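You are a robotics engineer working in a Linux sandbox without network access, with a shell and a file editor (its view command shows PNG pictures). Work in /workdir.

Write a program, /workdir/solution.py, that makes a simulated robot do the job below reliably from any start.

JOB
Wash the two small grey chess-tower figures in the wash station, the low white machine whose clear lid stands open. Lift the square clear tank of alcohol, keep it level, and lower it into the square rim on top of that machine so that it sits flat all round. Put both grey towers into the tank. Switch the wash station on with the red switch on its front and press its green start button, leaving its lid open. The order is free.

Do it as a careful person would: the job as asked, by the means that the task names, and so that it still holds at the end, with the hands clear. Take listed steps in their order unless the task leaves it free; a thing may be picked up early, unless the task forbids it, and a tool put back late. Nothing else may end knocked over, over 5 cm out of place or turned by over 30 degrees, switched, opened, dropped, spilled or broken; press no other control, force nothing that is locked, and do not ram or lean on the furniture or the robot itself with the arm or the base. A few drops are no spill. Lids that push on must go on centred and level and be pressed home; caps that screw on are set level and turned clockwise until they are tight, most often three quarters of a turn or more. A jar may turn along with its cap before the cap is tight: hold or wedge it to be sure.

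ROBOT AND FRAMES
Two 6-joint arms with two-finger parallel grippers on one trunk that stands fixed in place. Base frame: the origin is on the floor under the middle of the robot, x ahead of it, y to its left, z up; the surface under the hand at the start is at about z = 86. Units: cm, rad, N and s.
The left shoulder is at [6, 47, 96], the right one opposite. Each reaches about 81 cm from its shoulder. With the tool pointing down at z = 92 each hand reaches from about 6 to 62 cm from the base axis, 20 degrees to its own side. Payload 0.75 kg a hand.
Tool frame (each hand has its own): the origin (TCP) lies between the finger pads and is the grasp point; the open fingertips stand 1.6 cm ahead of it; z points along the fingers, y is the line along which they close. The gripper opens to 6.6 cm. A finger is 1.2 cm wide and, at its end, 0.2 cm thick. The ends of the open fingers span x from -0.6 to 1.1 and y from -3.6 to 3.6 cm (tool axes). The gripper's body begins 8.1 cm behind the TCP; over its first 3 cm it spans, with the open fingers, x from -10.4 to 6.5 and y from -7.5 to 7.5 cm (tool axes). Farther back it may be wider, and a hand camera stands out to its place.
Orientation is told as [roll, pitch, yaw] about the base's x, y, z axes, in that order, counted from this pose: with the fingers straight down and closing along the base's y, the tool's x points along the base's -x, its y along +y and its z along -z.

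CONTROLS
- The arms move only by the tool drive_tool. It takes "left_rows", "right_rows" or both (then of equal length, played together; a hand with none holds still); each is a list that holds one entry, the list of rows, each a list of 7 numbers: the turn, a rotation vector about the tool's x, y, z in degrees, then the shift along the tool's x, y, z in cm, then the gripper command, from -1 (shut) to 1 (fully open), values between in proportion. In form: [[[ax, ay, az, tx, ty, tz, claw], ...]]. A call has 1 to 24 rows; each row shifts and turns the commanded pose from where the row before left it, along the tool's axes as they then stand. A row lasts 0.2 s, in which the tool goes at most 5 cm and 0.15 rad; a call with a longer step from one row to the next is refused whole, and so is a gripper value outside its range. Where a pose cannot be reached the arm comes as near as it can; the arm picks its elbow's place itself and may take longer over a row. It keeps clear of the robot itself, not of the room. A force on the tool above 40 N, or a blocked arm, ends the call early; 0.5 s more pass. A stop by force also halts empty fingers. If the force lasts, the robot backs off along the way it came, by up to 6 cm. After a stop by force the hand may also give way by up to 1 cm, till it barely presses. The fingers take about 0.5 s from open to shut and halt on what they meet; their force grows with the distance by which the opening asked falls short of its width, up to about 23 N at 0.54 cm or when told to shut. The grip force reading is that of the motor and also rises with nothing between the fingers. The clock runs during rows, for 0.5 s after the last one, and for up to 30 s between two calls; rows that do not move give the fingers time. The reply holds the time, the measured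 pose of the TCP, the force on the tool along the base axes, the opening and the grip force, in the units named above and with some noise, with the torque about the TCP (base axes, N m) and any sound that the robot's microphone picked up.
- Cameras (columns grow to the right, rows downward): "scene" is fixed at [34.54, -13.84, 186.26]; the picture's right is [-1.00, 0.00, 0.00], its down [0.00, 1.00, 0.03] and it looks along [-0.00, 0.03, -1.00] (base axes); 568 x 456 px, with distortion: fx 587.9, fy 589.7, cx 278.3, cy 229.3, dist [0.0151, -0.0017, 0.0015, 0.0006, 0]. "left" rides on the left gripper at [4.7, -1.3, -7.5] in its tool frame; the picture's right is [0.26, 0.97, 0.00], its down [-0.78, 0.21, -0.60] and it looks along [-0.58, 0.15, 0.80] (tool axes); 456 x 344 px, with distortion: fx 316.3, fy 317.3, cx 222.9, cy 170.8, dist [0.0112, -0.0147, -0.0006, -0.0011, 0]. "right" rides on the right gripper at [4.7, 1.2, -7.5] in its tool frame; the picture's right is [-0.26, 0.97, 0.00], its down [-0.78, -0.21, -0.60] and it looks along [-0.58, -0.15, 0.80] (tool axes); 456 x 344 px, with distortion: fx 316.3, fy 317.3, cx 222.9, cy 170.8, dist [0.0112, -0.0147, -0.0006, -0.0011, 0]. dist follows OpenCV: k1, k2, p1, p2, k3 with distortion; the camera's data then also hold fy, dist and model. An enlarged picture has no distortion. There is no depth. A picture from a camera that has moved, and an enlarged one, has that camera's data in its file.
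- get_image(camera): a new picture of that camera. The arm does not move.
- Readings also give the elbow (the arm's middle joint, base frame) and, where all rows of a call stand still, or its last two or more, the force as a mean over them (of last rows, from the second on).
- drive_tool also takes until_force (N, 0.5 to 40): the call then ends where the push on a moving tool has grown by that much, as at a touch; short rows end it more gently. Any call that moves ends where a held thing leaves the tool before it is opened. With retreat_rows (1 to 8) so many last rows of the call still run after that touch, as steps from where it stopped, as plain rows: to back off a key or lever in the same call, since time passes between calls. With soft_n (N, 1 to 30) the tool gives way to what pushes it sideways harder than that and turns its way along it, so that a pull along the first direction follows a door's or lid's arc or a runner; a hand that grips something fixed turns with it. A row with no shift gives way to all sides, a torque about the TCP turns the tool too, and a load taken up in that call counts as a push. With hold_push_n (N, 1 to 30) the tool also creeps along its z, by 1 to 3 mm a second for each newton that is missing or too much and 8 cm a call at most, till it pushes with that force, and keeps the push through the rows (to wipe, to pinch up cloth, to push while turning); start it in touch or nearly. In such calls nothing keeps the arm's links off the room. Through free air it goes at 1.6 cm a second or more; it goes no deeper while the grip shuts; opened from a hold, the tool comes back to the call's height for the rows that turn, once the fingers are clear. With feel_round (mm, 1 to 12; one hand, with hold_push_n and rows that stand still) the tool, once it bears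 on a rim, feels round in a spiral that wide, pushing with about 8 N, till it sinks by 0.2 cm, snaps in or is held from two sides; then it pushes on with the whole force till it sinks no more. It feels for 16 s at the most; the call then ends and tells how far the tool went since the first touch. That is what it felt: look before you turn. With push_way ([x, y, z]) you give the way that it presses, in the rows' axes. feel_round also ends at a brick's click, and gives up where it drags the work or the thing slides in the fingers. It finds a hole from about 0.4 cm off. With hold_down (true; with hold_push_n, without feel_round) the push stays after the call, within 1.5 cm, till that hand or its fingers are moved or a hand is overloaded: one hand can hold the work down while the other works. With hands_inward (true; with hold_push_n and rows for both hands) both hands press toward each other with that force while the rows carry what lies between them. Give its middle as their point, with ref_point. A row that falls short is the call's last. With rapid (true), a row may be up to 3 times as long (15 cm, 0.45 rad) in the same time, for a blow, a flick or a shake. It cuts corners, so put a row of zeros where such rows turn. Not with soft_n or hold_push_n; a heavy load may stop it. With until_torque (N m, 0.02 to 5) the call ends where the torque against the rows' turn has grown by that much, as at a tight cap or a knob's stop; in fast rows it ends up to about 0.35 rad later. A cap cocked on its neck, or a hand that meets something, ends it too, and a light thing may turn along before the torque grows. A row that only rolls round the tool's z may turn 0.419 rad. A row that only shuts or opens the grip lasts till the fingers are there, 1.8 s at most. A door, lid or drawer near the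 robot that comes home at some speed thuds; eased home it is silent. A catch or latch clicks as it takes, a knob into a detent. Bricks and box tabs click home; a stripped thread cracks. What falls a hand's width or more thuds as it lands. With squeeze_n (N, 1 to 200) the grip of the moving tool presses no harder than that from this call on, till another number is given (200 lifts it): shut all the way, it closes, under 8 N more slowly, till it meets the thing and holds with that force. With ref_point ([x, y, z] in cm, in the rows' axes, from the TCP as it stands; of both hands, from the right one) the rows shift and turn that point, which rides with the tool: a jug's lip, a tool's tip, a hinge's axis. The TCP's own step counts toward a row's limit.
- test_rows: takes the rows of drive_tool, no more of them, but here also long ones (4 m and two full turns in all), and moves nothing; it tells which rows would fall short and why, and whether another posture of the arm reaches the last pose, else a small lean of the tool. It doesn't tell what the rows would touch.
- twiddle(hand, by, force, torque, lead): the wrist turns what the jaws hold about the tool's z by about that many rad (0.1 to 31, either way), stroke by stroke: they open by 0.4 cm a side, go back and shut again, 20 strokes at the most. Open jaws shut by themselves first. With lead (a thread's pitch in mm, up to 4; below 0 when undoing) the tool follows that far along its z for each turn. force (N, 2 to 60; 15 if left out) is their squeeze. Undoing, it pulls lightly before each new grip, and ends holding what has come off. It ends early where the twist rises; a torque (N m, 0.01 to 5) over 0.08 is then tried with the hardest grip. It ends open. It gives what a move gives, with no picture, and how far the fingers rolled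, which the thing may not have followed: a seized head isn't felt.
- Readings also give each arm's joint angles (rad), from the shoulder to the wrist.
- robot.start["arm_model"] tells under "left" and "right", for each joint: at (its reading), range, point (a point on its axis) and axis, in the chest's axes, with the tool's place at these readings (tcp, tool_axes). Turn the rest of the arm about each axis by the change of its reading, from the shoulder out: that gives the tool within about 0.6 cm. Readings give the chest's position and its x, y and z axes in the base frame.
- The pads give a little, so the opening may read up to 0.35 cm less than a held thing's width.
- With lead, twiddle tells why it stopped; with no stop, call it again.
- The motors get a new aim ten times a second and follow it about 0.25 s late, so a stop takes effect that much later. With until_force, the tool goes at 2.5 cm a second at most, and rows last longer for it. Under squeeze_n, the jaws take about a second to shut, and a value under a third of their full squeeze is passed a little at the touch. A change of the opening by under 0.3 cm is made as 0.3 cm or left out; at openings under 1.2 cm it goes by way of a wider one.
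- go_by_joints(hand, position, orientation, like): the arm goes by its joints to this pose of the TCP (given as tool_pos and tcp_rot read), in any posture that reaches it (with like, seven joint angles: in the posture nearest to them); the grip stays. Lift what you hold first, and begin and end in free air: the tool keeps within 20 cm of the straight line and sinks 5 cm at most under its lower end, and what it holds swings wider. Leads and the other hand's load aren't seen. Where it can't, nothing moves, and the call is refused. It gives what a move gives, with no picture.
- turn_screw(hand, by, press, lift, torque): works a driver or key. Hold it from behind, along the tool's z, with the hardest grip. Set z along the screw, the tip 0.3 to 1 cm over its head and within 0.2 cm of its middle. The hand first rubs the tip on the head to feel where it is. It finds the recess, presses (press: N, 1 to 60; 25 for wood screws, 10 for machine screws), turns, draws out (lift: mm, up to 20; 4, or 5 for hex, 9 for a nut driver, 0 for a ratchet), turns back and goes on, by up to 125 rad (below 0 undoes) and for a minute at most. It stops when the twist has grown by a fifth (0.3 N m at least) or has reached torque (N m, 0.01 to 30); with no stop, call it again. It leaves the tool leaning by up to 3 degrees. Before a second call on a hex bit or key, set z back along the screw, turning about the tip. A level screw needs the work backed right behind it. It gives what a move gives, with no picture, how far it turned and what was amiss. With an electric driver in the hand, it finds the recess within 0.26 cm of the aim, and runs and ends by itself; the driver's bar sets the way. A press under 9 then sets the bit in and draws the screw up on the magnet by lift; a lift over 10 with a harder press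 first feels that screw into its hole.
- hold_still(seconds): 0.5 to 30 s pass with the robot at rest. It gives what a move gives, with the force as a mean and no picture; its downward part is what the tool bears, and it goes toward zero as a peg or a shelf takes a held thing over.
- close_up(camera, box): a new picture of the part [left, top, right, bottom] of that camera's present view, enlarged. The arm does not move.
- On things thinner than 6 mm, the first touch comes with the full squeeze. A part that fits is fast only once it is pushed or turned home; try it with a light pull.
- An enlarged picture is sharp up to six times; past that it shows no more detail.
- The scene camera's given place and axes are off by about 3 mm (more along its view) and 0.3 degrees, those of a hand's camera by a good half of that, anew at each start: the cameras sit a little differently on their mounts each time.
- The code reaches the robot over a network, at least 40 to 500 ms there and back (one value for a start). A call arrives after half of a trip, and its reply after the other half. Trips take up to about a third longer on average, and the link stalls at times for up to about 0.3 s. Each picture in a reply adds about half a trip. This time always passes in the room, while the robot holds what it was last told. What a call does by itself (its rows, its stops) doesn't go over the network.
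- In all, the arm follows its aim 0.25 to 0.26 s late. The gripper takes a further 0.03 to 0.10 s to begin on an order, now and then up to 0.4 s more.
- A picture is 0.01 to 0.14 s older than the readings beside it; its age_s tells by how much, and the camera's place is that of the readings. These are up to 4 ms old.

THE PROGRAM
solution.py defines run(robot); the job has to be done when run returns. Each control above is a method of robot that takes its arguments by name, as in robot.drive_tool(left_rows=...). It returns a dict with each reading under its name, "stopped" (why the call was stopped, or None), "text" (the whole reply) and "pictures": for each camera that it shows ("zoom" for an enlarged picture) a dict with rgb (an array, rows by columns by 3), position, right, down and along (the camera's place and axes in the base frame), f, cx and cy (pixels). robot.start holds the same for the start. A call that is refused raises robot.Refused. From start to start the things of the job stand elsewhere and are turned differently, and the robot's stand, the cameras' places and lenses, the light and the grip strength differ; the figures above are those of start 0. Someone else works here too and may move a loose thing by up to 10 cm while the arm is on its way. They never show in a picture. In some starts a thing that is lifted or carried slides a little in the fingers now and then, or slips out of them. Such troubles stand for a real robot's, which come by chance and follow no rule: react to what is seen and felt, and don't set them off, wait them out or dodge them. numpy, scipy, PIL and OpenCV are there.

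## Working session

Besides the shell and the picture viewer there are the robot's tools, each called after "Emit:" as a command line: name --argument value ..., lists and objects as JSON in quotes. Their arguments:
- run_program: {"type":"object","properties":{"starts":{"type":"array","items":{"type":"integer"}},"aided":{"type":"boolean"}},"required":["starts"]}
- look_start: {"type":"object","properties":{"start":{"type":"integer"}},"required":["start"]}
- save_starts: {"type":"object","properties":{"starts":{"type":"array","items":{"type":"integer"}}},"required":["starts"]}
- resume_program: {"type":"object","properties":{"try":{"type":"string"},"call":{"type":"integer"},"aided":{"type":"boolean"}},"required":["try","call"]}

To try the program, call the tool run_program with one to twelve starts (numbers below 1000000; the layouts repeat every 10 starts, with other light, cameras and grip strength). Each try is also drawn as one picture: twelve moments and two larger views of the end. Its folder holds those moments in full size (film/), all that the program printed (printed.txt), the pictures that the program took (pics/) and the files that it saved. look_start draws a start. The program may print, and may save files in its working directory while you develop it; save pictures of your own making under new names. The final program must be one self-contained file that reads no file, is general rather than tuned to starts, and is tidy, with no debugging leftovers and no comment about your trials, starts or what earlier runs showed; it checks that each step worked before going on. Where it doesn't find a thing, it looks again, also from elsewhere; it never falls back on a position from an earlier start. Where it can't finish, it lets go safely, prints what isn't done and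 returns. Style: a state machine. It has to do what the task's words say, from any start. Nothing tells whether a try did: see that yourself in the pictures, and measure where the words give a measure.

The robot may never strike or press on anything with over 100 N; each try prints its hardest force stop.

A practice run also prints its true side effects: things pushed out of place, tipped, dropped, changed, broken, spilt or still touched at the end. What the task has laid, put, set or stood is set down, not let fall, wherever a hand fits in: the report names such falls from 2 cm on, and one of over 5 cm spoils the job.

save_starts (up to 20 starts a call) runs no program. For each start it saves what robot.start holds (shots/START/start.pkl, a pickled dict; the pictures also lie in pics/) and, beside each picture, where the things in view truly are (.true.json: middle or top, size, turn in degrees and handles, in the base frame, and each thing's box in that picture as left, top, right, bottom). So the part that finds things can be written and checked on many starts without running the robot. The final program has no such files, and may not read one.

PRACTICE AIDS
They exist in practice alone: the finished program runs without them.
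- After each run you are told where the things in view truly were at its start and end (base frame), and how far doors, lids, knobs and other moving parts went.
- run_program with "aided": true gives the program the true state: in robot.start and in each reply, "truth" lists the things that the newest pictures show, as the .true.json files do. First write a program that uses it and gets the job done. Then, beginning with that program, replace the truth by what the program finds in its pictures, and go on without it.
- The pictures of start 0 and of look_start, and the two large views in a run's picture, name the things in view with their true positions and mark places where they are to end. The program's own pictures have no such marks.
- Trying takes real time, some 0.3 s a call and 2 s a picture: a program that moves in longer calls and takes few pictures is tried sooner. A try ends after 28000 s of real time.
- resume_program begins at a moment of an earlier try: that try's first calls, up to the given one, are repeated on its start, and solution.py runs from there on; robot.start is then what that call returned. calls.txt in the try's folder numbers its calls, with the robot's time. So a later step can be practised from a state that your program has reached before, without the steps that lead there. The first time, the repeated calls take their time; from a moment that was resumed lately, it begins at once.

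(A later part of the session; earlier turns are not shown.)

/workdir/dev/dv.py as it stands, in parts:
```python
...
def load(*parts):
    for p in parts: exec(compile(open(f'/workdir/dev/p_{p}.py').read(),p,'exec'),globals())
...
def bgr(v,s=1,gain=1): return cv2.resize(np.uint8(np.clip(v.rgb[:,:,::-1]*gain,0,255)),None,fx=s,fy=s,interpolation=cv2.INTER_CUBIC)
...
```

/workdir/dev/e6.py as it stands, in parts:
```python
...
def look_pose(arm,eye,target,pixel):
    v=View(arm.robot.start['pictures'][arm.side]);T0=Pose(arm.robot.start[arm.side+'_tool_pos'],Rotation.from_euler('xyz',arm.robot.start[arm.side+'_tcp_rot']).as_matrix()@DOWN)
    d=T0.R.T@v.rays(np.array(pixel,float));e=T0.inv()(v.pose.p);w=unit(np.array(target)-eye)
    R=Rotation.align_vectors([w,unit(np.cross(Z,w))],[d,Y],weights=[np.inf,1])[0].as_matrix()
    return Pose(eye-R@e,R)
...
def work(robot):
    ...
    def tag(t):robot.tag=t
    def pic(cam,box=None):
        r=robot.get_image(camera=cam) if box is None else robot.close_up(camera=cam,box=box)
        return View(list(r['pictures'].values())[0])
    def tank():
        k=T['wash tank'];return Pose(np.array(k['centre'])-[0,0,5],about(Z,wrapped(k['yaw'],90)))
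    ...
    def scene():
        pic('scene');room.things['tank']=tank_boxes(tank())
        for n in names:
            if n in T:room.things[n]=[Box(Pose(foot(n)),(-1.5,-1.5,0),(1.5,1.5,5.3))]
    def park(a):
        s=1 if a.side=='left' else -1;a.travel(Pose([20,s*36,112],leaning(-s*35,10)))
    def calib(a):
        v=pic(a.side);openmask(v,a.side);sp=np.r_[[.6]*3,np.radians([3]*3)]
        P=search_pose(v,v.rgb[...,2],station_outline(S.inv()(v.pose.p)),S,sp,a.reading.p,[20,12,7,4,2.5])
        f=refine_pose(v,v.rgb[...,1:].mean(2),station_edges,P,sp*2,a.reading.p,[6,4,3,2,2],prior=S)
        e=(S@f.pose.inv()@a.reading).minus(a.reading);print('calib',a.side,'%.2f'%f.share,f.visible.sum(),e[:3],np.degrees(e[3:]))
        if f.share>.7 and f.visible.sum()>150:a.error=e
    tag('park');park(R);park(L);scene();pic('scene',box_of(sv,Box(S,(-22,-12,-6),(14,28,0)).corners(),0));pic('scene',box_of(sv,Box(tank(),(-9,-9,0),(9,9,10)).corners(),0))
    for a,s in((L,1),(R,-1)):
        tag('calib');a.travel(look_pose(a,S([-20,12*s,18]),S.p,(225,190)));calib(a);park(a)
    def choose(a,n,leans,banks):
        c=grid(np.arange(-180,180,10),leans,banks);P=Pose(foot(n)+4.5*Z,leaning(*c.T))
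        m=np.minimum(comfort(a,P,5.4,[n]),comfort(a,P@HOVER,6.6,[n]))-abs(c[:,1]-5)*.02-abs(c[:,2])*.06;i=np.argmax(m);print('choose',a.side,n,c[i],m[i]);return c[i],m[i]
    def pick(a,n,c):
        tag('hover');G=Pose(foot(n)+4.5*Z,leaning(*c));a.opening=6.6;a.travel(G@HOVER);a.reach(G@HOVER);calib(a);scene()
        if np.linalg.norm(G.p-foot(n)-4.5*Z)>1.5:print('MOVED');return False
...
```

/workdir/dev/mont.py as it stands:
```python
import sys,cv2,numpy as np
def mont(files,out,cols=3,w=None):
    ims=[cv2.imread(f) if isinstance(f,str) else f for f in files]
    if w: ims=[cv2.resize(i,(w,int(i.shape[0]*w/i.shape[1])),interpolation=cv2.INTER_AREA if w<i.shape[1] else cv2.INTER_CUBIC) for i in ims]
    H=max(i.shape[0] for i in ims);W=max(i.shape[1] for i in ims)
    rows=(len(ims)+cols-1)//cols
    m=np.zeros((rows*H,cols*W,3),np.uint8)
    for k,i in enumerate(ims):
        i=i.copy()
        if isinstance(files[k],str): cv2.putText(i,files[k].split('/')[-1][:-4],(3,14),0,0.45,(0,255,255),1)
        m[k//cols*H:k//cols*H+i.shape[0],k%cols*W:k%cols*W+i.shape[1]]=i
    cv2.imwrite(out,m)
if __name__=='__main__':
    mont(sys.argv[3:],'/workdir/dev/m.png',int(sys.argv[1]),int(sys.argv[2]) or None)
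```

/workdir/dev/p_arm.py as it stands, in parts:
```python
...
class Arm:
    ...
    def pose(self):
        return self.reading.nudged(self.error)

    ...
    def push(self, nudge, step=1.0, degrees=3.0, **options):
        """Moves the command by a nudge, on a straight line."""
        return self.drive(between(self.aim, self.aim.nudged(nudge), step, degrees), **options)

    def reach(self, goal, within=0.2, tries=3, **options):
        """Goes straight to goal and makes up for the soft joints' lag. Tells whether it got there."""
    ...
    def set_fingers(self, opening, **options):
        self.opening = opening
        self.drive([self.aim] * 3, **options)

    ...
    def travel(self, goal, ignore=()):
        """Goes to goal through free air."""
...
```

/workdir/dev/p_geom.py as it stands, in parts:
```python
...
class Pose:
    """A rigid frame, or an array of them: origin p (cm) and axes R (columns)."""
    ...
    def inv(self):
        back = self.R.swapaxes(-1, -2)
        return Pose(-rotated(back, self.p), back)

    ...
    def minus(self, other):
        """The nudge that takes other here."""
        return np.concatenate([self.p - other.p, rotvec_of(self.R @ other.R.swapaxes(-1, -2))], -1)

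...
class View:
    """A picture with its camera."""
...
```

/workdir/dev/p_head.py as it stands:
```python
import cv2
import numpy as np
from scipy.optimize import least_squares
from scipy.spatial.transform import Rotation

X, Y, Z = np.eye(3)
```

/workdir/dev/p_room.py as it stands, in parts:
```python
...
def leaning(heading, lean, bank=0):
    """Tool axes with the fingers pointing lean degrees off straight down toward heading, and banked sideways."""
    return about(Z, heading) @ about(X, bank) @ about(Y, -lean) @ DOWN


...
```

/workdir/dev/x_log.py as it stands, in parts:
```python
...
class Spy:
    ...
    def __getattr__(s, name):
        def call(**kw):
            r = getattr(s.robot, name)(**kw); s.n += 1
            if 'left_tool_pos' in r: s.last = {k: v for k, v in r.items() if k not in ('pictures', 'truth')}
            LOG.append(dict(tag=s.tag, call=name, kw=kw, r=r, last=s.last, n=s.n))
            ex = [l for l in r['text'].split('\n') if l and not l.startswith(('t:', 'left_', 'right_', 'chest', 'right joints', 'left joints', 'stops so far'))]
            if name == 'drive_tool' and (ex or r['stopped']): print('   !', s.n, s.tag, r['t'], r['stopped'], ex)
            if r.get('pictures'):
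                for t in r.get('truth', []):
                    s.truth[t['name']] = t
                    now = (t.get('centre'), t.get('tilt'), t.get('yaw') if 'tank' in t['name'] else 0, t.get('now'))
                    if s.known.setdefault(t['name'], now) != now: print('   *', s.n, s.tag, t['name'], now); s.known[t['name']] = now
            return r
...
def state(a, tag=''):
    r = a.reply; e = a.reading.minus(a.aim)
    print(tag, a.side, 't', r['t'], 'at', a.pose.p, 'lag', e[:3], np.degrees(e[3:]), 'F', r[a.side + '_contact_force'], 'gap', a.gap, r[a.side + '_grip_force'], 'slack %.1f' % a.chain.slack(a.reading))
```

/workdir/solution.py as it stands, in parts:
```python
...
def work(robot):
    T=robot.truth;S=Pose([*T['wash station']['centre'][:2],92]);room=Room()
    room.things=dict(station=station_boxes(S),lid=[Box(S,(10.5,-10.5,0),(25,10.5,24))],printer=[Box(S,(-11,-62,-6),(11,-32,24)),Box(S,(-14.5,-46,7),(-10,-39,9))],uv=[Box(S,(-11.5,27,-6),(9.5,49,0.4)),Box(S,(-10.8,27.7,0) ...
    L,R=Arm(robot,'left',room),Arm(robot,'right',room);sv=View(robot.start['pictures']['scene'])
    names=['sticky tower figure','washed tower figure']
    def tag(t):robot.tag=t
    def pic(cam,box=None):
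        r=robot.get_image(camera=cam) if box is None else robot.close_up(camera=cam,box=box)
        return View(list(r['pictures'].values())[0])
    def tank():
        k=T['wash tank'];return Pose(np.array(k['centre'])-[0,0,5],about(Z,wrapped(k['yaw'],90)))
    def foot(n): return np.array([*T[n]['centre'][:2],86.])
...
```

View /workdir/runs/008_start4/film.png

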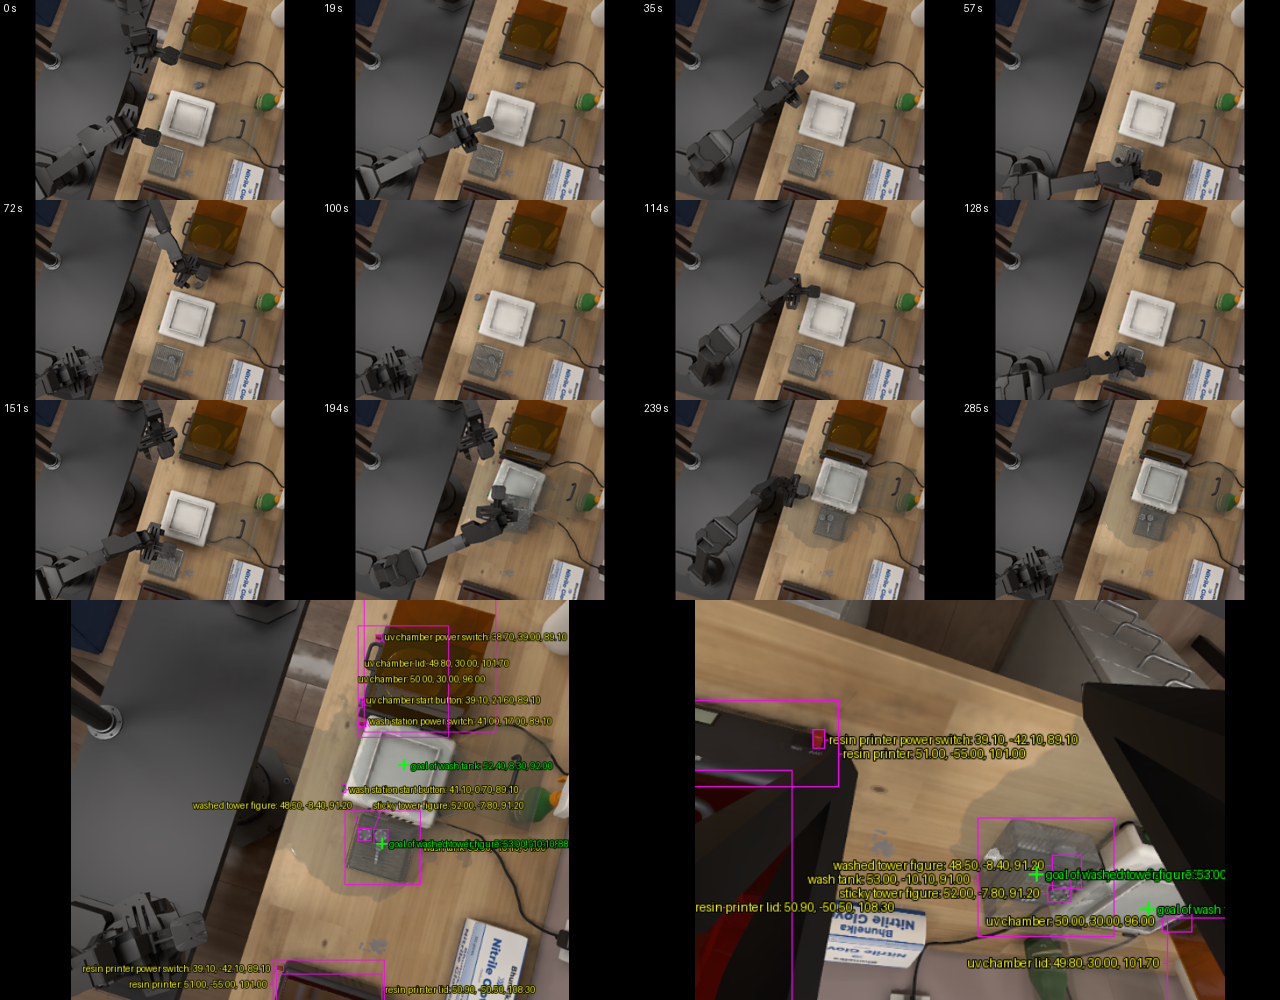

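```bash
cd /workdir/dev
cat >> dv.py <<'E'
def logof(run): return pickle.load(open(glob.glob(f'/workdir/runs/{run}*/log.pkl')[0],'rb'))['LOG']
def pics(L,tags=None,cam=None):
    return [l for l in L if l['r'].get('pictures') and (tags is None or l['tag'] in tags) and (cam is None or l['kw'].get('camera') in cam)]
def view_of(l): return View(list(l['r']['pictures'].values())[0])
def sheet(P,cols=4,w=456,gain=1.2):
    ims=[]
    for l in P:
        im=bgr(view_of(l),1,gain);cv2.putText(im,f"{l['n']} {l['tag']}",(3,14),0,.5,(0,255,255),1);ims.append(im)
    mont(ims,'/workdir/dev/m.png',cols,w)
E
python - <<'E'
from dv import *
L=logof('008')
sheet([l for l in pics(L,cam=['left','right']) if l['n']<125 and l['tag'] in('hover','around','shut','dunk','tankhover','tankshut','tanklift','tankcarry')][-20:],5,400)
E
```

```text
(no output)
```

View /workdir/dev/m.png

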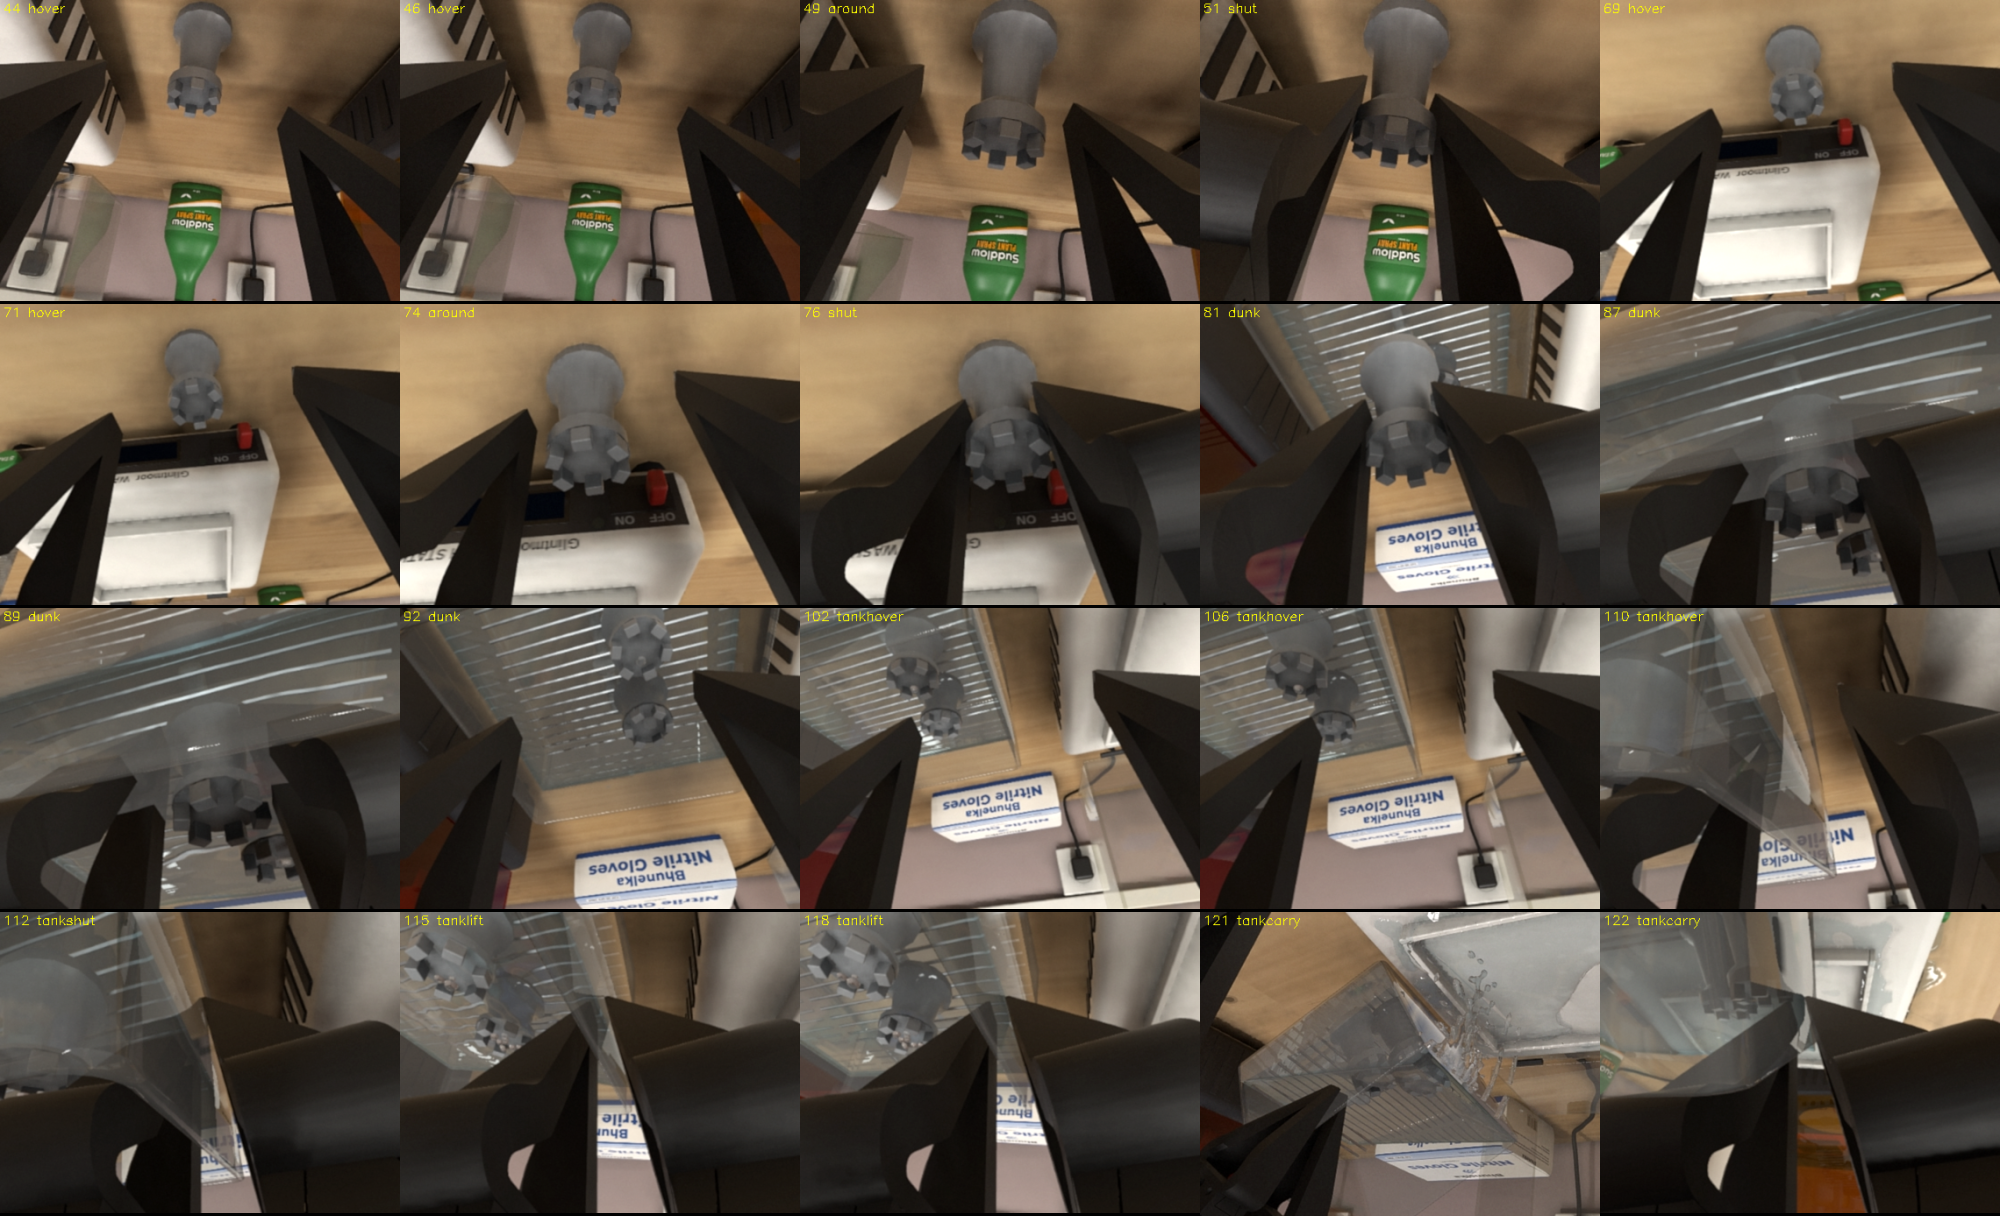

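```bash
cd /workdir/dev; python - <<'E'
s=open('e6.py').read()
a=s.index("    tag('park')")
open('x_base.py','w').write(s[:a])
E
cat > e7.py <<'E'
    tag('park');park(R);scene()
    tag('calib');R.travel(look_pose(R,S([-20,-12,18]),S.p,(225,190)));calib(R)
    def tk(t):
        state(R,t);pic('right');k=T['wash tank'];print('      tank',k['centre'],k['tilt'],k['yaw'],k['foot_top_z'],'rel',R.pose.inv()(k['centre']))
    for lean in (25,15,25):
        g=Pose([0,6.35,6.5],leaning(0,lean));K=tank();G=K@g
        tag('tankhover');R.opening=6.6;R.travel(G@Pose([0,0,-8]));R.reach(G@Pose([0,0,-8]));pic('right');K=tank();G=K@g;R.reach(G@Pose([0,0,-7]));R.opening=2.8;R.reach(G)
        tag('tankshut');R.set_fingers(0);tk('shut %d'%lean);A=R.aim
        tag('tanklift');R.push(np.r_[0,0,4.5,np.radians(-10.5),0,0],.3,1);tk('lift')
        R.push(np.r_[0,0,2,0,0,0],.5);tk('lift')
        R.push(np.r_[0,0,-2,0,0,0],.5);R.push(A.minus(R.aim),.3,1);tk('down');R.set_fingers(2.8);R.push(np.r_[R.pose.R@[0,0,-9],0,0,0]);scene()
E
cat p_head.py p_geom.py p_edge.py p_station.py p_arm.py p_room.py x_log.py x_base.py e7.py > ../solution.py
```

```text
(no output)
```

Emit:
run_program --starts '[4,0,6]' --aided true

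```text
start 4: the program ran to its end; ended at 87 s after 59 calls; force stops 0; side effects: none; picture: runs/009_start4/film.png
truly, at the start (base frame, cm): wash tank middle [47.0, -29.0, 91.0], turned 180.0 degrees; wash station tank seat top [51.0, -8.0, 92.0], turned -90.0 degrees; sticky tower figure middle [31.9, -3.3, 88.6], turned -113.0 degrees; washed tower figure middle [51.8, 8.5, 88.6], turned 52.0 degrees; wash station power switch middle [39.4, 0.4, 89.1], slid to 0.0 (shut 0.0, open 1.4); wash station start button middle [39.8, -15.9, 89.1], slid to -0.0 (shut 0.0, open 0.3); uv chamber start button middle [39.1, 21.6, 89.1], slid to -0.0 (shut 0.0, open 0.3); uv chamber lid middle [49.9, 30.0, 101.7], turned to -0.0 degrees (shut 0.0, open 92.0); wash station middle [51.0, -8.0, 89.6], turned -90.0 degrees; resin printer power switch middle [39.1, -42.1, 89.1], slid to 0.0 (shut 0.0, open 1.4); resin printer lid middle [50.9, -50.5, 108.3], turned to -0.0 degrees (shut 0.0, open 92.0); uv chamber middle [50.0, 30.0, 96.0], turned -90.0 degrees; wash station lid middle [68.8, -8.0, 102.9], turned to 92.0 degrees (shut 0.0, open 92.0); uv chamber power switch middle [38.7, 38.9, 89.1], slid to 0.0 (shut 0.0, open 1.4)
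truly, at the end (base frame, cm): wash tank middle [46.7, -28.0, 91.0], turned -178.0 degrees; wash station tank seat top [51.0, -8.0, 92.0], turned -90.0 degrees; sticky tower figure middle [31.9, -3.3, 88.6], turned -113.0 degrees; washed tower figure middle [51.8, 8.5, 88.6], turned 52.0 degrees; wash station power switch middle [39.4, 0.4, 89.1], slid to 0.0 (shut 0.0, open 1.4); wash station start button middle [39.8, -15.9, 89.1], slid to -0.0 (shut 0.0, open 0.3); wash station middle [51.0, -8.0, 89.6], turned -90.0 degrees; resin printer power switch middle [39.1, -42.1, 89.1], slid to 0.0 (shut 0.0, open 1.4); wash station lid middle [68.8, -8.0, 102.9], turned to 92.0 degrees (shut 0.0, open 92.0); resin printer lid middle [50.9, -50.5, 108.3], turned to -0.0 degrees (shut 0.0, open 92.0); uv chamber start button middle [39.1, 21.6, 89.1], slid to -0.0 (shut 0.0, open 0.3); resin printer middle [51.0, -55.0, 101.0], turned -90.0 degrees; uv chamber lid middle [49.9, 30.0, 101.7], turned to -0.0 degrees (shut 0.0, open 92.0); wash station cord middle [80.5, -13.8, 87.8]; uv chamber middle [50.0, 30.0, 96.0], turned -90.0 degrees; box of nitrile gloves middle [83.0, -30.0, 89.3], turned -90.0 degrees
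truly, parts that move: wash station power switch slides from 0 (shut) to 14 (open) mm: 0 at the start, 0 to 0 on the way, 0 at the end; wash station start button slides from 0 (shut) to 3 (open) mm: -0 at the start, -0 to -0 on the way, -0 at the end; uv chamber start button slides from 0 (shut) to 3 (open) mm: -0 at the start, -0 to -0 on the way, -0 at the end; uv chamber lid turns from 0 (shut) to 92 (open) degrees: -0 at the start, -0 to -0 on the way, -0 at the end; resin printer power switch slides from 0 (shut) to 14 (open) mm: 0 at the start, 0 to 0 on the way, 0 at the end; resin printer lid turns from 0 (shut) to 92 (open) degrees: -0 at the start, -0 to -0 on the way, -0 at the end; wash station lid turns from 0 (shut) to 92 (open) degrees: 92 at the start, 92 to 92 on the way, 92 at the end; uv chamber power switch slides from 0 (shut) to 14 (open) mm: 0 at the start, 0 to 0 on the way, 0 at the end
92  2.07]
down right t 26.1 at [ 47.04 -22.51  92.46] lag [0.01 0.35 0.61] [ 0.23 -0.51  0.14] F [2.8, 5.1, 12.1] gap 0.3 28.1 slack 17.0
   * 18 tanklift wash tank ([47.1, -28.6, 91.0], 0, -179.0, None)
      tank [47.1, -28.6, 91.0] 0 -179.0 [86.0, 96.0] rel [ 0.62 -6.08  1.37]
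shut 15 right t 41.6 at [ 47.09 -22.36  92.24] lag [0.08 0.26 0.45] [ 0.63 -0.23 -0.06] F [-4.1, -2.0, 2.4] gap 0.27 28.5 slack 13.9
   * 30 tankshut wash tank ([47.1, -28.5, 91.0], 0, -179.0, None)
      tank [47.1, -28.5, 91.0] 0 -179.0 [86.0, 96.0] rel [ 0.38 -6.13  1.22]
lift right t 45.8 at [ 46.74 -22.49  95.4 ] lag [-0.27  0.13 -0.89] [ 0.85  1.31 -0.66] F [-15.0, -13.0, -12.3] gap 0.39 27.6 slack 10.9
   * 32 tanklift wash tank ([46.9, -28.8, 94.5], 4, -178.0, None)
      tank [46.9, -28.8, 94.5] 4 -178.0 [89.0, 100.0] rel [ 0.32 -6.03  2.03]
lift right t 47.7 at [ 46.75 -22.52  96.68] lag [-0.26  0.1  -1.61] [ 0.16  1.73 -0.69] F [-9.9, -9.1, -15.3] gap 0.39 28.5 slack 10.2
   * 34 tanklift wash tank ([46.9, -28.8, 95.9], 5, -178.0, None)
      tank [46.9, -28.8, 95.9] 5 -178.0 [90.3, 101.5] rel [ 0.3  -6.    1.98]
down right t 53.4 at [ 46.99 -22.21  92.24] lag [-0.02  0.41  0.45] [0.18 0.29 0.01] F [4.4, 5.4, 10.8] gap 0.27 28.0 slack 13.7
   * 37 tanklift wash tank ([47.0, -28.4, 91.0], 0, -179.0, None)
      tank [47.0, -28.4, 91.0] 0 -179.0 [86.0, 96.0] rel [ 0.39 -6.17  1.27]
shut 25 right t 69.1 at [ 47.05 -22.27  92.26] lag [ 0.2  -0.    0.18] [ 0.22 -0.06 -0.19] F [3.7, 1.7, 3.5] gap 0.27 27.7 slack 16.9
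   * 49 tankshut wash tank ([47.0, -28.3, 91.0], 0, -179.0, None)
      tank [47.0, -28.3, 91.0] 0 -179.0 [86.0, 96.0] rel [ 0.63 -6.02  1.12]
lift right t 73.2 at [ 46.42 -22.27  95.59] lag [-0.43 -0.   -0.99] [ 1.26  1.41 -1.46] F [-13.4, -13.0, -12.4] gap 0.39 28.1 slack 13.9
   * 51 tanklift wash tank ([46.5, -28.5, 94.7], 3, -178.0, None)
      tank [46.5, -28.5, 94.7] 3 -178.0 [89.2, 100.1] rel [ 0.61 -5.99  1.83]
lift right t 75.1 at [ 46.53 -22.27  96.82] lag [-0.32 -0.   -1.76] [ 0.1   1.91 -1.24] F [-8.4, -7.4, -16.0] gap 0.39 28.1 slack 13.1
   * 53 tanklift wash tank ([46.7, -28.5, 96.0], 5, -178.0, None)
      tank [46.7, -28.5, 96.0] 5 -178.0 [90.4, 101.6] rel [ 0.57 -5.96  1.91]
down right t 80.8 at [ 46.75 -21.93  92.27] lag [-0.1   0.34  0.19] [-0.15  0.29  0.1 ] F [3.2, 7.1, 7.5] gap 0.27 27.8 slack 16.8
   * 56 tanklift wash tank ([46.7, -28.0, 91.0], 0, -178.0, None)
      tank [46.7, -28.0, 91.0] 0 -178.0 [86.0, 96.0] rel [ 0.67 -6.05  1.16]

start 0: the program ran to its end; ended at 96 s after 60 calls; force stops 0; side effects: none; picture: runs/009_start0/film.png
truly, at the start (base frame, cm): wash tank middle [47.0, -29.0, 91.0], turned 180.0 degrees; wash station tank seat top [51.0, -8.0, 92.0], turned -90.0 degrees; sticky tower figure middle [32.7, 16.0, 88.6], turned 27.0 degrees; washed tower figure middle [37.3, 6.9, 88.6], turned -24.0 degrees; wash station power switch middle [39.4, 0.4, 89.1], slid to 0.0 (shut 0.0, open 1.4); wash station start button middle [39.8, -15.9, 89.1], slid to -0.0 (shut 0.0, open 0.3); uv chamber start button middle [39.1, 21.6, 89.1], slid to -0.0 (shut 0.0, open 0.3); uv chamber lid middle [49.9, 30.0, 101.7], turned to -0.0 degrees (shut 0.0, open 92.0); resin printer power switch middle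 [39.1, -42.1, 89.1], slid to 0.0 (shut 0.0, open 1.4); wash station middle [51.0, -8.0, 89.6], turned -90.0 degrees; resin printer lid middle [50.9, -50.5, 108.3], turned to -0.0 degrees (shut 0.0, open 92.0); uv chamber middle [50.0, 30.0, 96.0], turned -90.0 degrees; uv chamber power switch middle [38.7, 38.9, 89.1], slid to 0.0 (shut 0.0, open 1.4); wash station lid middle [68.8, -8.0, 102.9], turned to 92.0 degrees (shut 0.0, open 92.0)
truly, at the end (base frame, cm): wash tank middle [47.3, -27.2, 91.0], turned -176.0 degrees; wash station tank seat top [51.0, -8.0, 92.0], turned -90.0 degrees; sticky tower figure middle [32.7, 16.0, 88.6], turned 27.0 degrees; washed tower figure middle [37.3, 6.9, 88.6], turned -24.0 degrees; wash station power switch middle [39.4, 0.4, 89.1], slid to 0.0 (shut 0.0, open 1.4); wash station middle [51.0, -8.0, 89.6], turned -90.0 degrees; resin printer power switch middle [39.1, -42.1, 89.1], slid to 0.0 (shut 0.0, open 1.4); wash station lid middle [68.8, -8.0, 102.9], turned to 92.0 degrees (shut 0.0, open 92.0); uv chamber start button middle [39.1, 21.6, 89.1], slid to -0.0 (shut 0.0, open 0.3); resin printer lid middle [50.9, -50.5, 108.3], turned to -0.0 degrees (shut 0.0, open 92.0); uv chamber lid middle [49.9, 30.0, 101.7], turned to -0.0 degrees (shut 0.0, open 92.0); resin printer middle [51.0, -55.0, 101.0], turned -90.0 degrees; uv chamber middle [50.0, 30.0, 96.0], turned -90.0 degrees; wash station cord middle [80.5, -13.8, 87.8]; uv chamber power switch middle [38.7, 38.9, 89.1], slid to 0.0 (shut 0.0, open 1.4); box of nitrile gloves middle [83.0, -30.0, 89.3], turned -90.0 degrees
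truly, parts that move: wash station power switch slides from 0 (shut) to 14 (open) mm: 0 at the start, 0 to 0 on the way, 0 at the end; wash station start button slides from 0 (shut) to 3 (open) mm: -0 at the start, -0 to -0 on the way, -0 at the end; uv chamber start button slides from 0 (shut) to 3 (open) mm: -0 at the start, -0 to -0 on the way, -0 at the end; uv chamber lid turns from 0 (shut) to 92 (open) degrees: -0 at the start, -0 to -0 on the way, -0 at the end; resin printer power switch slides from 0 (shut) to 14 (open) mm: 0 at the start, 0 to 0 on the way, 0 at the end; resin printer lid turns from 0 (shut) to 92 (open) degrees: -0 at the start, -0 to -0 on the way, -0 at the end; uv chamber power switch slides from 0 (shut) to 14 (open) mm: 0 at the start, 0 to 0 on the way, 0 at the end; wash station lid turns from 0 (shut) to 92 (open) degrees: 92 at the start, 92 to 92 on the way, 92 at the end
69]
down right t 30.2 at [ 46.92 -22.61  92.15] lag [-0.12  0.31  0.09] [0.03 0.16 0.37] F [4.9, 7.9, 8.7] gap 0.29 23.0 slack 17.5
   * 19 tanklift wash tank ([47.0, -28.5, 91.0], 0, -178.0, None)
      tank [47.0, -28.5, 91.0] 0 -178.0 [86.0, 96.0] rel [ 0.48 -5.88  1.11]
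shut 15 right t 45.2 at [ 46.73 -22.29  92.18] lag [-0.04  0.01  0.32] [ 0.47  0.09 -0.58] F [-5.5, -3.5, 1.4] gap 0.29 22.9 slack 14.7
   * 29 tankshut wash tank ([47.1, -28.4, 91.0], 0, -178.0, None)
      tank [47.1, -28.4, 91.0] 0 -178.0 [86.0, 96.0] rel [ 0.1  -6.12  1.19]
lift right t 49.7 at [ 46.44 -22.29  95.32] lag [-0.33  0.01 -1.04] [ 0.63  1.73 -0.74] F [-15.5, -12.8, -13.3] gap 0.41 23.0 slack 11.5
   * 31 tanklift wash tank ([47.0, -28.5, 94.7], 4, -177.0, None)
      tank [47.0, -28.5, 94.7] 4 -177.0 [89.2, 100.1] rel [-0.03 -6.01  1.77]
lift right t 52.1 at [ 46.47 -22.26  96.64] lag [-0.3   0.04 -1.72] [-0.01  2.15 -0.92] F [-10.6, -9.6, -16.3] gap 0.41 23.4 slack 10.7
   * 33 tanklift wash tank ([47.0, -28.5, 96.1], 4, -177.0, None)
      tank [47.0, -28.5, 96.1] 4 -177.0 [90.5, 101.7] rel [-0.03 -6.04  1.76]
down right t 58.3 at [ 46.79 -21.95  92.18] lag [0.02 0.35 0.32] [ 0.08  0.25 -0.27] F [5.5, 6.0, 12.0] gap 0.29 23.4 slack 14.4
   * 36 tanklift wash tank ([47.2, -28.0, 91.0], 0, -177.0, None)
      tank [47.2, -28.0, 91.0] 0 -177.0 [86.0, 96.0] rel [ 0.1  -6.05  1.23]
shut 25 right t 76.9 at [ 46.98 -21.77  92.68] lag [ 0.06 -0.14  0.63] [ 0.57 -0.16 -0.57] F [-1.1, -1.0, 8.1] gap 0.29 22.9 slack 17.0
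   * 50 tankshut wash tank ([47.2, -27.6, 91.0], 0, -177.0, None)
      tank [47.2, -27.6, 91.0] 0 -177.0 [86.0, 96.0] rel [ 0.73 -5.84  1.52]
lift right t 81.4 at [ 46.24 -21.64  95.43] lag [-0.68 -0.01 -1.12] [ 0.69  1.68 -1.02] F [-14.7, -12.7, -12.7] gap 0.41 23.2 slack 14.0
   * 52 tanklift wash tank ([46.9, -27.7, 94.3], 4, -175.0, None)
      tank [46.9, -27.7, 94.3] 4 -175.0 [88.9, 99.8] rel [ 0.41 -5.78  2.21]
lift right t 83.7 at [ 46.39 -21.66  96.69] lag [-0.53 -0.03 -1.86] [-0.11  2.12 -1.14] F [-9.4, -8.0, -16.6] gap 0.41 23.4 slack 13.2
   * 54 tanklift wash tank ([47.0, -27.8, 95.6], 4, -175.0, None)
      tank [47.0, -27.8, 95.6] 4 -175.0 [90.1, 101.2] rel [ 0.45 -5.83  2.24]
down right t 89.9 at [ 46.91 -21.32  92.66] lag [-0.01  0.31  0.61] [ 0.31 -0.05  0.06] F [4.1, 5.2, 10.9] gap 0.29 22.7 slack 16.8
   * 57 tanklift wash tank ([47.3, -27.2, 91.0], 0, -176.0, None)
      tank [47.3, -27.2, 91.0] 0 -176.0 [86.0, 96.0] rel [ 0.63 -5.89  1.57]

start 6: the program ran to its end; ended at 75 s after 60 calls; force stops 0; side effects: none; picture: runs/009_start6/film.png
truly, at the start (base frame, cm): wash tank middle [52.0, -34.0, 91.0], turned 180.0 degrees; wash station tank seat top [56.0, -13.0, 92.0], turned -90.0 degrees; sticky tower figure middle [42.4, 5.2, 88.6], turned 39.0 degrees; washed tower figure middle [56.3, 3.9, 88.6], turned 32.0 degrees; wash station power switch middle [44.4, -4.6, 89.1], slid to 0.0 (shut 0.0, open 1.4); wash station start button middle [44.8, -20.9, 89.1], slid to -0.0 (shut 0.0, open 0.3); resin printer power switch middle [44.1, -47.1, 89.1], slid to 0.0 (shut 0.0, open 1.4); uv chamber lid middle [54.9, 25.0, 101.7], turned to -0.0 degrees (shut 0.0, open 92.0); resin printer lid middle [55.9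, -55.5, 108.3], turned to -0.0 degrees (shut 0.0, open 92.0); model car body middle [41.0, 70.0, 88.0], turned -90.0 degrees; wash station middle [56.0, -13.0, 89.6], turned -90.0 degrees; uv chamber middle [55.0, 25.0, 96.0], turned -90.0 degrees; model car body middle [52.0, 70.0, 88.0], turned -90.0 degrees
truly, at the end (base frame, cm): wash tank middle [52.2, -33.2, 91.0], turned -177.0 degrees; wash station tank seat top [56.0, -13.0, 92.0], turned -90.0 degrees; sticky tower figure middle [42.4, 5.2, 88.6], turned 39.0 degrees; washed tower figure middle [56.3, 3.9, 88.6], turned 32.0 degrees; wash station power switch middle [44.4, -4.6, 89.1], slid to 0.0 (shut 0.0, open 1.4); wash station middle [56.0, -13.0, 89.6], turned -90.0 degrees; wash station lid middle [73.8, -13.0, 102.9], turned to 92.0 degrees (shut 0.0, open 92.0); resin printer lid middle [55.9, -55.5, 108.3], turned to -0.0 degrees (shut 0.0, open 92.0); resin printer middle [56.0, -60.0, 101.0], turned -90.0 degrees; uv chamber lid middle [54.9, 25.0, 101.7], turned to -0.0 degrees (shut 0.0, open 92.0); model car body middle [41.0, 70.0, 88.0], turned -90.0 degrees; wash station cord middle [85.5, -18.8, 87.8]; box of nitrile gloves middle [88.0, -35.0, 89.3], turned -90.0 degrees; uv chamber middle [55.0, 25.0, 96.0], turned -90.0 degrees; model car body middle [52.0, 70.0, 88.0], turned -90.0 degrees
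truly, parts that move: wash station power switch slides from 0 (shut) to 14 (open) mm: 0 at the start, 0 to 0 on the way, 0 at the end; wash station start button slides from 0 (shut) to 3 (open) mm: -0 at the start, -0 to -0 on the way, -0 at the end; resin printer power switch slides from 0 (shut) to 14 (open) mm: 0 at the start, 0 to 0 on the way, 0 at the end; uv chamber lid turns from 0 (shut) to 92 (open) degrees: -0 at the start, -0 to -0 on the way, -0 at the end; resin printer lid turns from 0 (shut) to 92 (open) degrees: -0 at the start, -0 to -0 on the way, -0 at the end; wash station lid turns from 0 (shut) to 92 (open) degrees: 92 at the start, 92 to 92 on the way, 92 at the end
 tank [51.8, -34.1, 96.0] 5 -178.0 [90.4, 101.6] rel [ 0.26 -6.47  1.94]
down right t 46.1 at [ 52.04 -27.18  92.4 ] lag [-0.    0.31  0.51] [ 0.16  0.01 -0.08] F [8.1, 5.7, 14.9] gap 0.3 29.8 slack 12.5
   * 36 tanklift wash tank ([52.1, -33.6, 91.0], 0, -178.0, None)
   * 36 tanklift model car body ([41.0, 70.0, 88.0], 0, 0, None)
   * 36 tanklift model car body ([52.0, 70.0, 88.0], 0, 0, None)
      tank [52.1, -33.6, 91.0] 0 -178.0 [86.0, 96.0] rel [ 0.4  -6.41  1.38]
   * 39 tanklift model car body ([41.0, 70.0, 88.0], 0, 0, None)
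   * 39 tanklift model car body ([52.0, 70.0, 88.0], 0, 0, None)
   * 42 tankhover model car body ([41.0, 70.0, 88.0], 0, 0, None)
   * 42 tankhover model car body ([52.0, 70.0, 88.0], 0, 0, None)
shut 25 right t 60.2 at [ 52.02 -27.34  92.19] lag [-0.12 -0.16 -0.6 ] [ 0.25  0.64 -0.82] F [-3.7, -1.3, 0.5] gap 0.3 29.9 slack 15.8
   * 50 tankshut wash tank ([52.1, -33.5, 91.0], 0, -178.0, None)
   * 50 tankshut model car body ([41.0, 70.0, 88.0], 0, 0, None)
   * 50 tankshut model car body ([52.0, 70.0, 88.0], 0, 0, None)
      tank [52.1, -33.5, 91.0] 0 -178.0 [86.0, 96.0] rel [ 0.52 -6.17  1.03]
lift right t 64.0 at [ 51.56 -27.21  96.01] lag [-0.58 -0.03 -1.28] [ 1.1   1.84 -0.96] F [-17.8, -12.2, -14.4] gap 0.4 30.3 slack 13.0
   * 52 tanklift wash tank ([52.0, -33.6, 95.5], 4, -177.0, None)
   * 52 tanklift model car body ([41.0, 70.0, 88.0], 0, 0, None)
   * 52 tanklift model car body ([52.0, 70.0, 88.0], 0, 0, None)
      tank [52.0, -33.6, 95.5] 4 -177.0 [90.0, 101.1] rel [ 0.32 -6.23  1.56]
lift right t 65.6 at [ 51.59 -27.26  97.32] lag [-0.55 -0.08 -1.97] [ 0.18  2.51 -1.36] F [-13.9, -8.8, -16.8] gap 0.4 30.3 slack 12.1
   * 54 tanklift wash tank ([51.9, -33.7, 96.9], 5, -177.0, None)
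   * 54 tanklift model car body ([41.0, 70.0, 88.0], 0, 0, None)
   * 54 tanklift model car body ([52.0, 70.0, 88.0], 0, 0, None)
      tank [51.9, -33.7, 96.9] 5 -177.0 [91.3, 102.6] rel [ 0.39 -6.26  1.55]
down right t 70.9 at [ 51.97 -27.    92.2 ] lag [-0.17  0.18 -0.59] [-0.19  1.09 -0.1 ] F [13.4, 8.9, 5.5] gap 0.3 29.7 slack 15.6
   * 57 tanklift wash tank ([52.2, -33.2, 91.0], 0, -177.0, None)
   * 57 tanklift model car body ([41.0, 70.0, 88.0], 0, 0, None)
   * 57 tanklift model car body ([52.0, 70.0, 88.0], 0, 0, None)
      tank [52.2, -33.2, 91.0] 0 -177.0 [86.0, 96.0] rel [ 0.47 -6.2   1.13]
   * 60 tanklift model car body ([41.0, 70.0, 88.0], 0, 0, None)
   * 60 tanklift model car body ([52.0, 70.0, 88.0], 0, 0, None)
```

```bash
cd /workdir/runs; for s in 4 0 6; do grep -v '^   \*' 009_start$s/printed.txt | head -7 | cut -c1-190; done; cat > /workdir/dev/e8.py <<'E'
    R.opening=0
    def tk(t):
        state(R,t);pic('right');k=T['wash tank'];print('      tank',k['centre'],k['tilt'],k['yaw'],k['foot_top_z'],'rel',R.pose.inv()(k['centre']))
    tk('start')
    for i in range(5):R.push(np.r_[0,0,.9,np.radians(-2.1),0,0],.3,1);tk('lift')
E
cd /workdir/dev; python - <<'E'
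s=open('x_base.py').read()
s=s.replace("T=robot.truth;S=Pose([*T['wash station']['centre'][:2],92])","T=robot.truth;S=Pose([*T.get('wash station',{'centre':[51,-8]})['centre'][:2],92])").replace(";sv=View(robot.start['pictures']['scene'])",";sv=View(robot.start['pictures']['scene']) if 'scene' in robot.start['pictures'] else None")
open('x_base.py','w').write(s)
s=open('x_log.py').read()
s=s.replace("if s.known.setdefault","if 'car' not in t['name'] and s.known.setdefault")
open('x_log.py','w').write(s)
E
cat p_head.py p_geom.py p_edge.py p_station.py p_arm.py p_room.py x_log.py x_base.py e8.py > ../solution.py; sed -n 108,118p /workdir/runs/008_start4/calls.txt | cut -c1-150
```

```text
calib right 0.72 248 [ 0.18 -0.03  0.1 ] [ 0.18 -1.41  0.33]
shut 25 right t 14.4 at [ 47.13 -22.69  92.45] lag [0.1  0.17 0.6 ] [ 0.59 -0.29 -0.62] F [-1.2, 0.1, 8.1] gap 0.27 27.9 slack 17.0
      tank [47.0, -28.7, 91.0] 0 180.0 [86.0, 96.0] rel [ 0.69 -6.01  1.28]
lift right t 18.6 at [ 46.66 -22.88  95.43] lag [-0.37 -0.02 -0.92] [ 0.88  1.51 -1.31] F [-14.6, -12.6, -11.7] gap 0.39 27.7 slack 14.0
      tank [46.8, -29.1, 94.4] 4 -178.0 [88.9, 99.9] rel [ 0.6  -5.93  2.05]
lift right t 20.5 at [ 46.7  -22.88  96.54] lag [-0.33 -0.02 -1.81] [ 0.02  2.31 -1.12] F [-8.1, -6.9, -16.2] gap 0.39 27.8 slack 13.2
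      tank [46.9, -29.1, 95.6] 5 -178.0 [89.9, 101.3] rel [ 0.55 -5.92  2.07]
calib right 0.76 247 [0.31 0.02 0.04] [-2.52 -2.11 -0.08]
shut 25 right t 17.3 at [ 47.13 -22.87  92.17] lag [0.09 0.05 0.11] [ 0.56 -0.08 -0.73] F [4.5, 2.9, 7.1] gap 0.29 22.7 slack 17.6
      tank [47.1, -28.7, 91.0] 0 -180.0 [86.0, 96.0] rel [ 0.47 -5.83  1.07]
lift right t 21.8 at [ 46.55 -22.88  95.51] lag [-0.49  0.04 -1.05] [ 1.11  1.53 -1.4 ] F [-14.1, -13.1, -12.9] gap 0.41 23.0 slack 14.5
      tank [46.8, -29.0, 94.9] 4 -178.0 [89.5, 100.3] rel [ 0.29 -5.92  1.68]
lift right t 24.1 at [ 46.54 -22.92  96.61] lag [-0.5   0.   -1.95] [-0.11  2.16 -1.18] F [-7.0, -6.9, -17.1] gap 0.41 22.9 slack 13.7
      tank [46.8, -29.0, 96.1] 5 -178.0 [90.5, 101.6] rel [ 0.3  -5.86  1.69]
calib right 0.90 230 [ 0.63  0.19 -0.39] [-4.55 -2.5   6.64]
shut 25 right t 12.8 at [ 51.97 -27.79  92.36] lag [0.01 0.01 0.48] [ 0.29 -0.1  -0.55] F [-4.4, -1.4, 6.6] gap 0.3 29.9 slack 15.8
      tank [52.0, -34.0, 91.0] 0 180.0 [86.0, 96.0] rel [ 0.51 -6.2   1.3 ]
lift right t 16.6 at [ 51.38 -27.87  95.21] lag [-0.58 -0.07 -1.17] [ 1.01  1.96 -1.12] F [-19.0, -11.9, -14.0] gap 0.4 30.0 slack 13.2
      tank [51.7, -34.4, 94.6] 5 -179.0 [89.0, 100.3] rel [ 0.28 -6.31  1.81]
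lift right t 18.2 at [ 51.58 -27.86  96.61] lag [-0.38 -0.06 -1.77] [ 0.4   2.36 -1.26] F [-14.8, -8.5, -16.3] gap 0.4 30.2 slack 12.3
      tank [51.8, -34.4, 96.1] 6 -179.0 [90.4, 101.9] rel [ 0.34 -6.32  1.75]
108 156.7 s drive_tool
109 157.6 s drive_tool
110 157.9 s get_image
111 159.5 s drive_tool
112 159.8 s get_image
113 160.1 s get_image
114 164.0 s drive_tool
115 164.2 s get_image
116 164.6 s get_image
117 167.5 s drive_tool
118 167.7 s get_image
```

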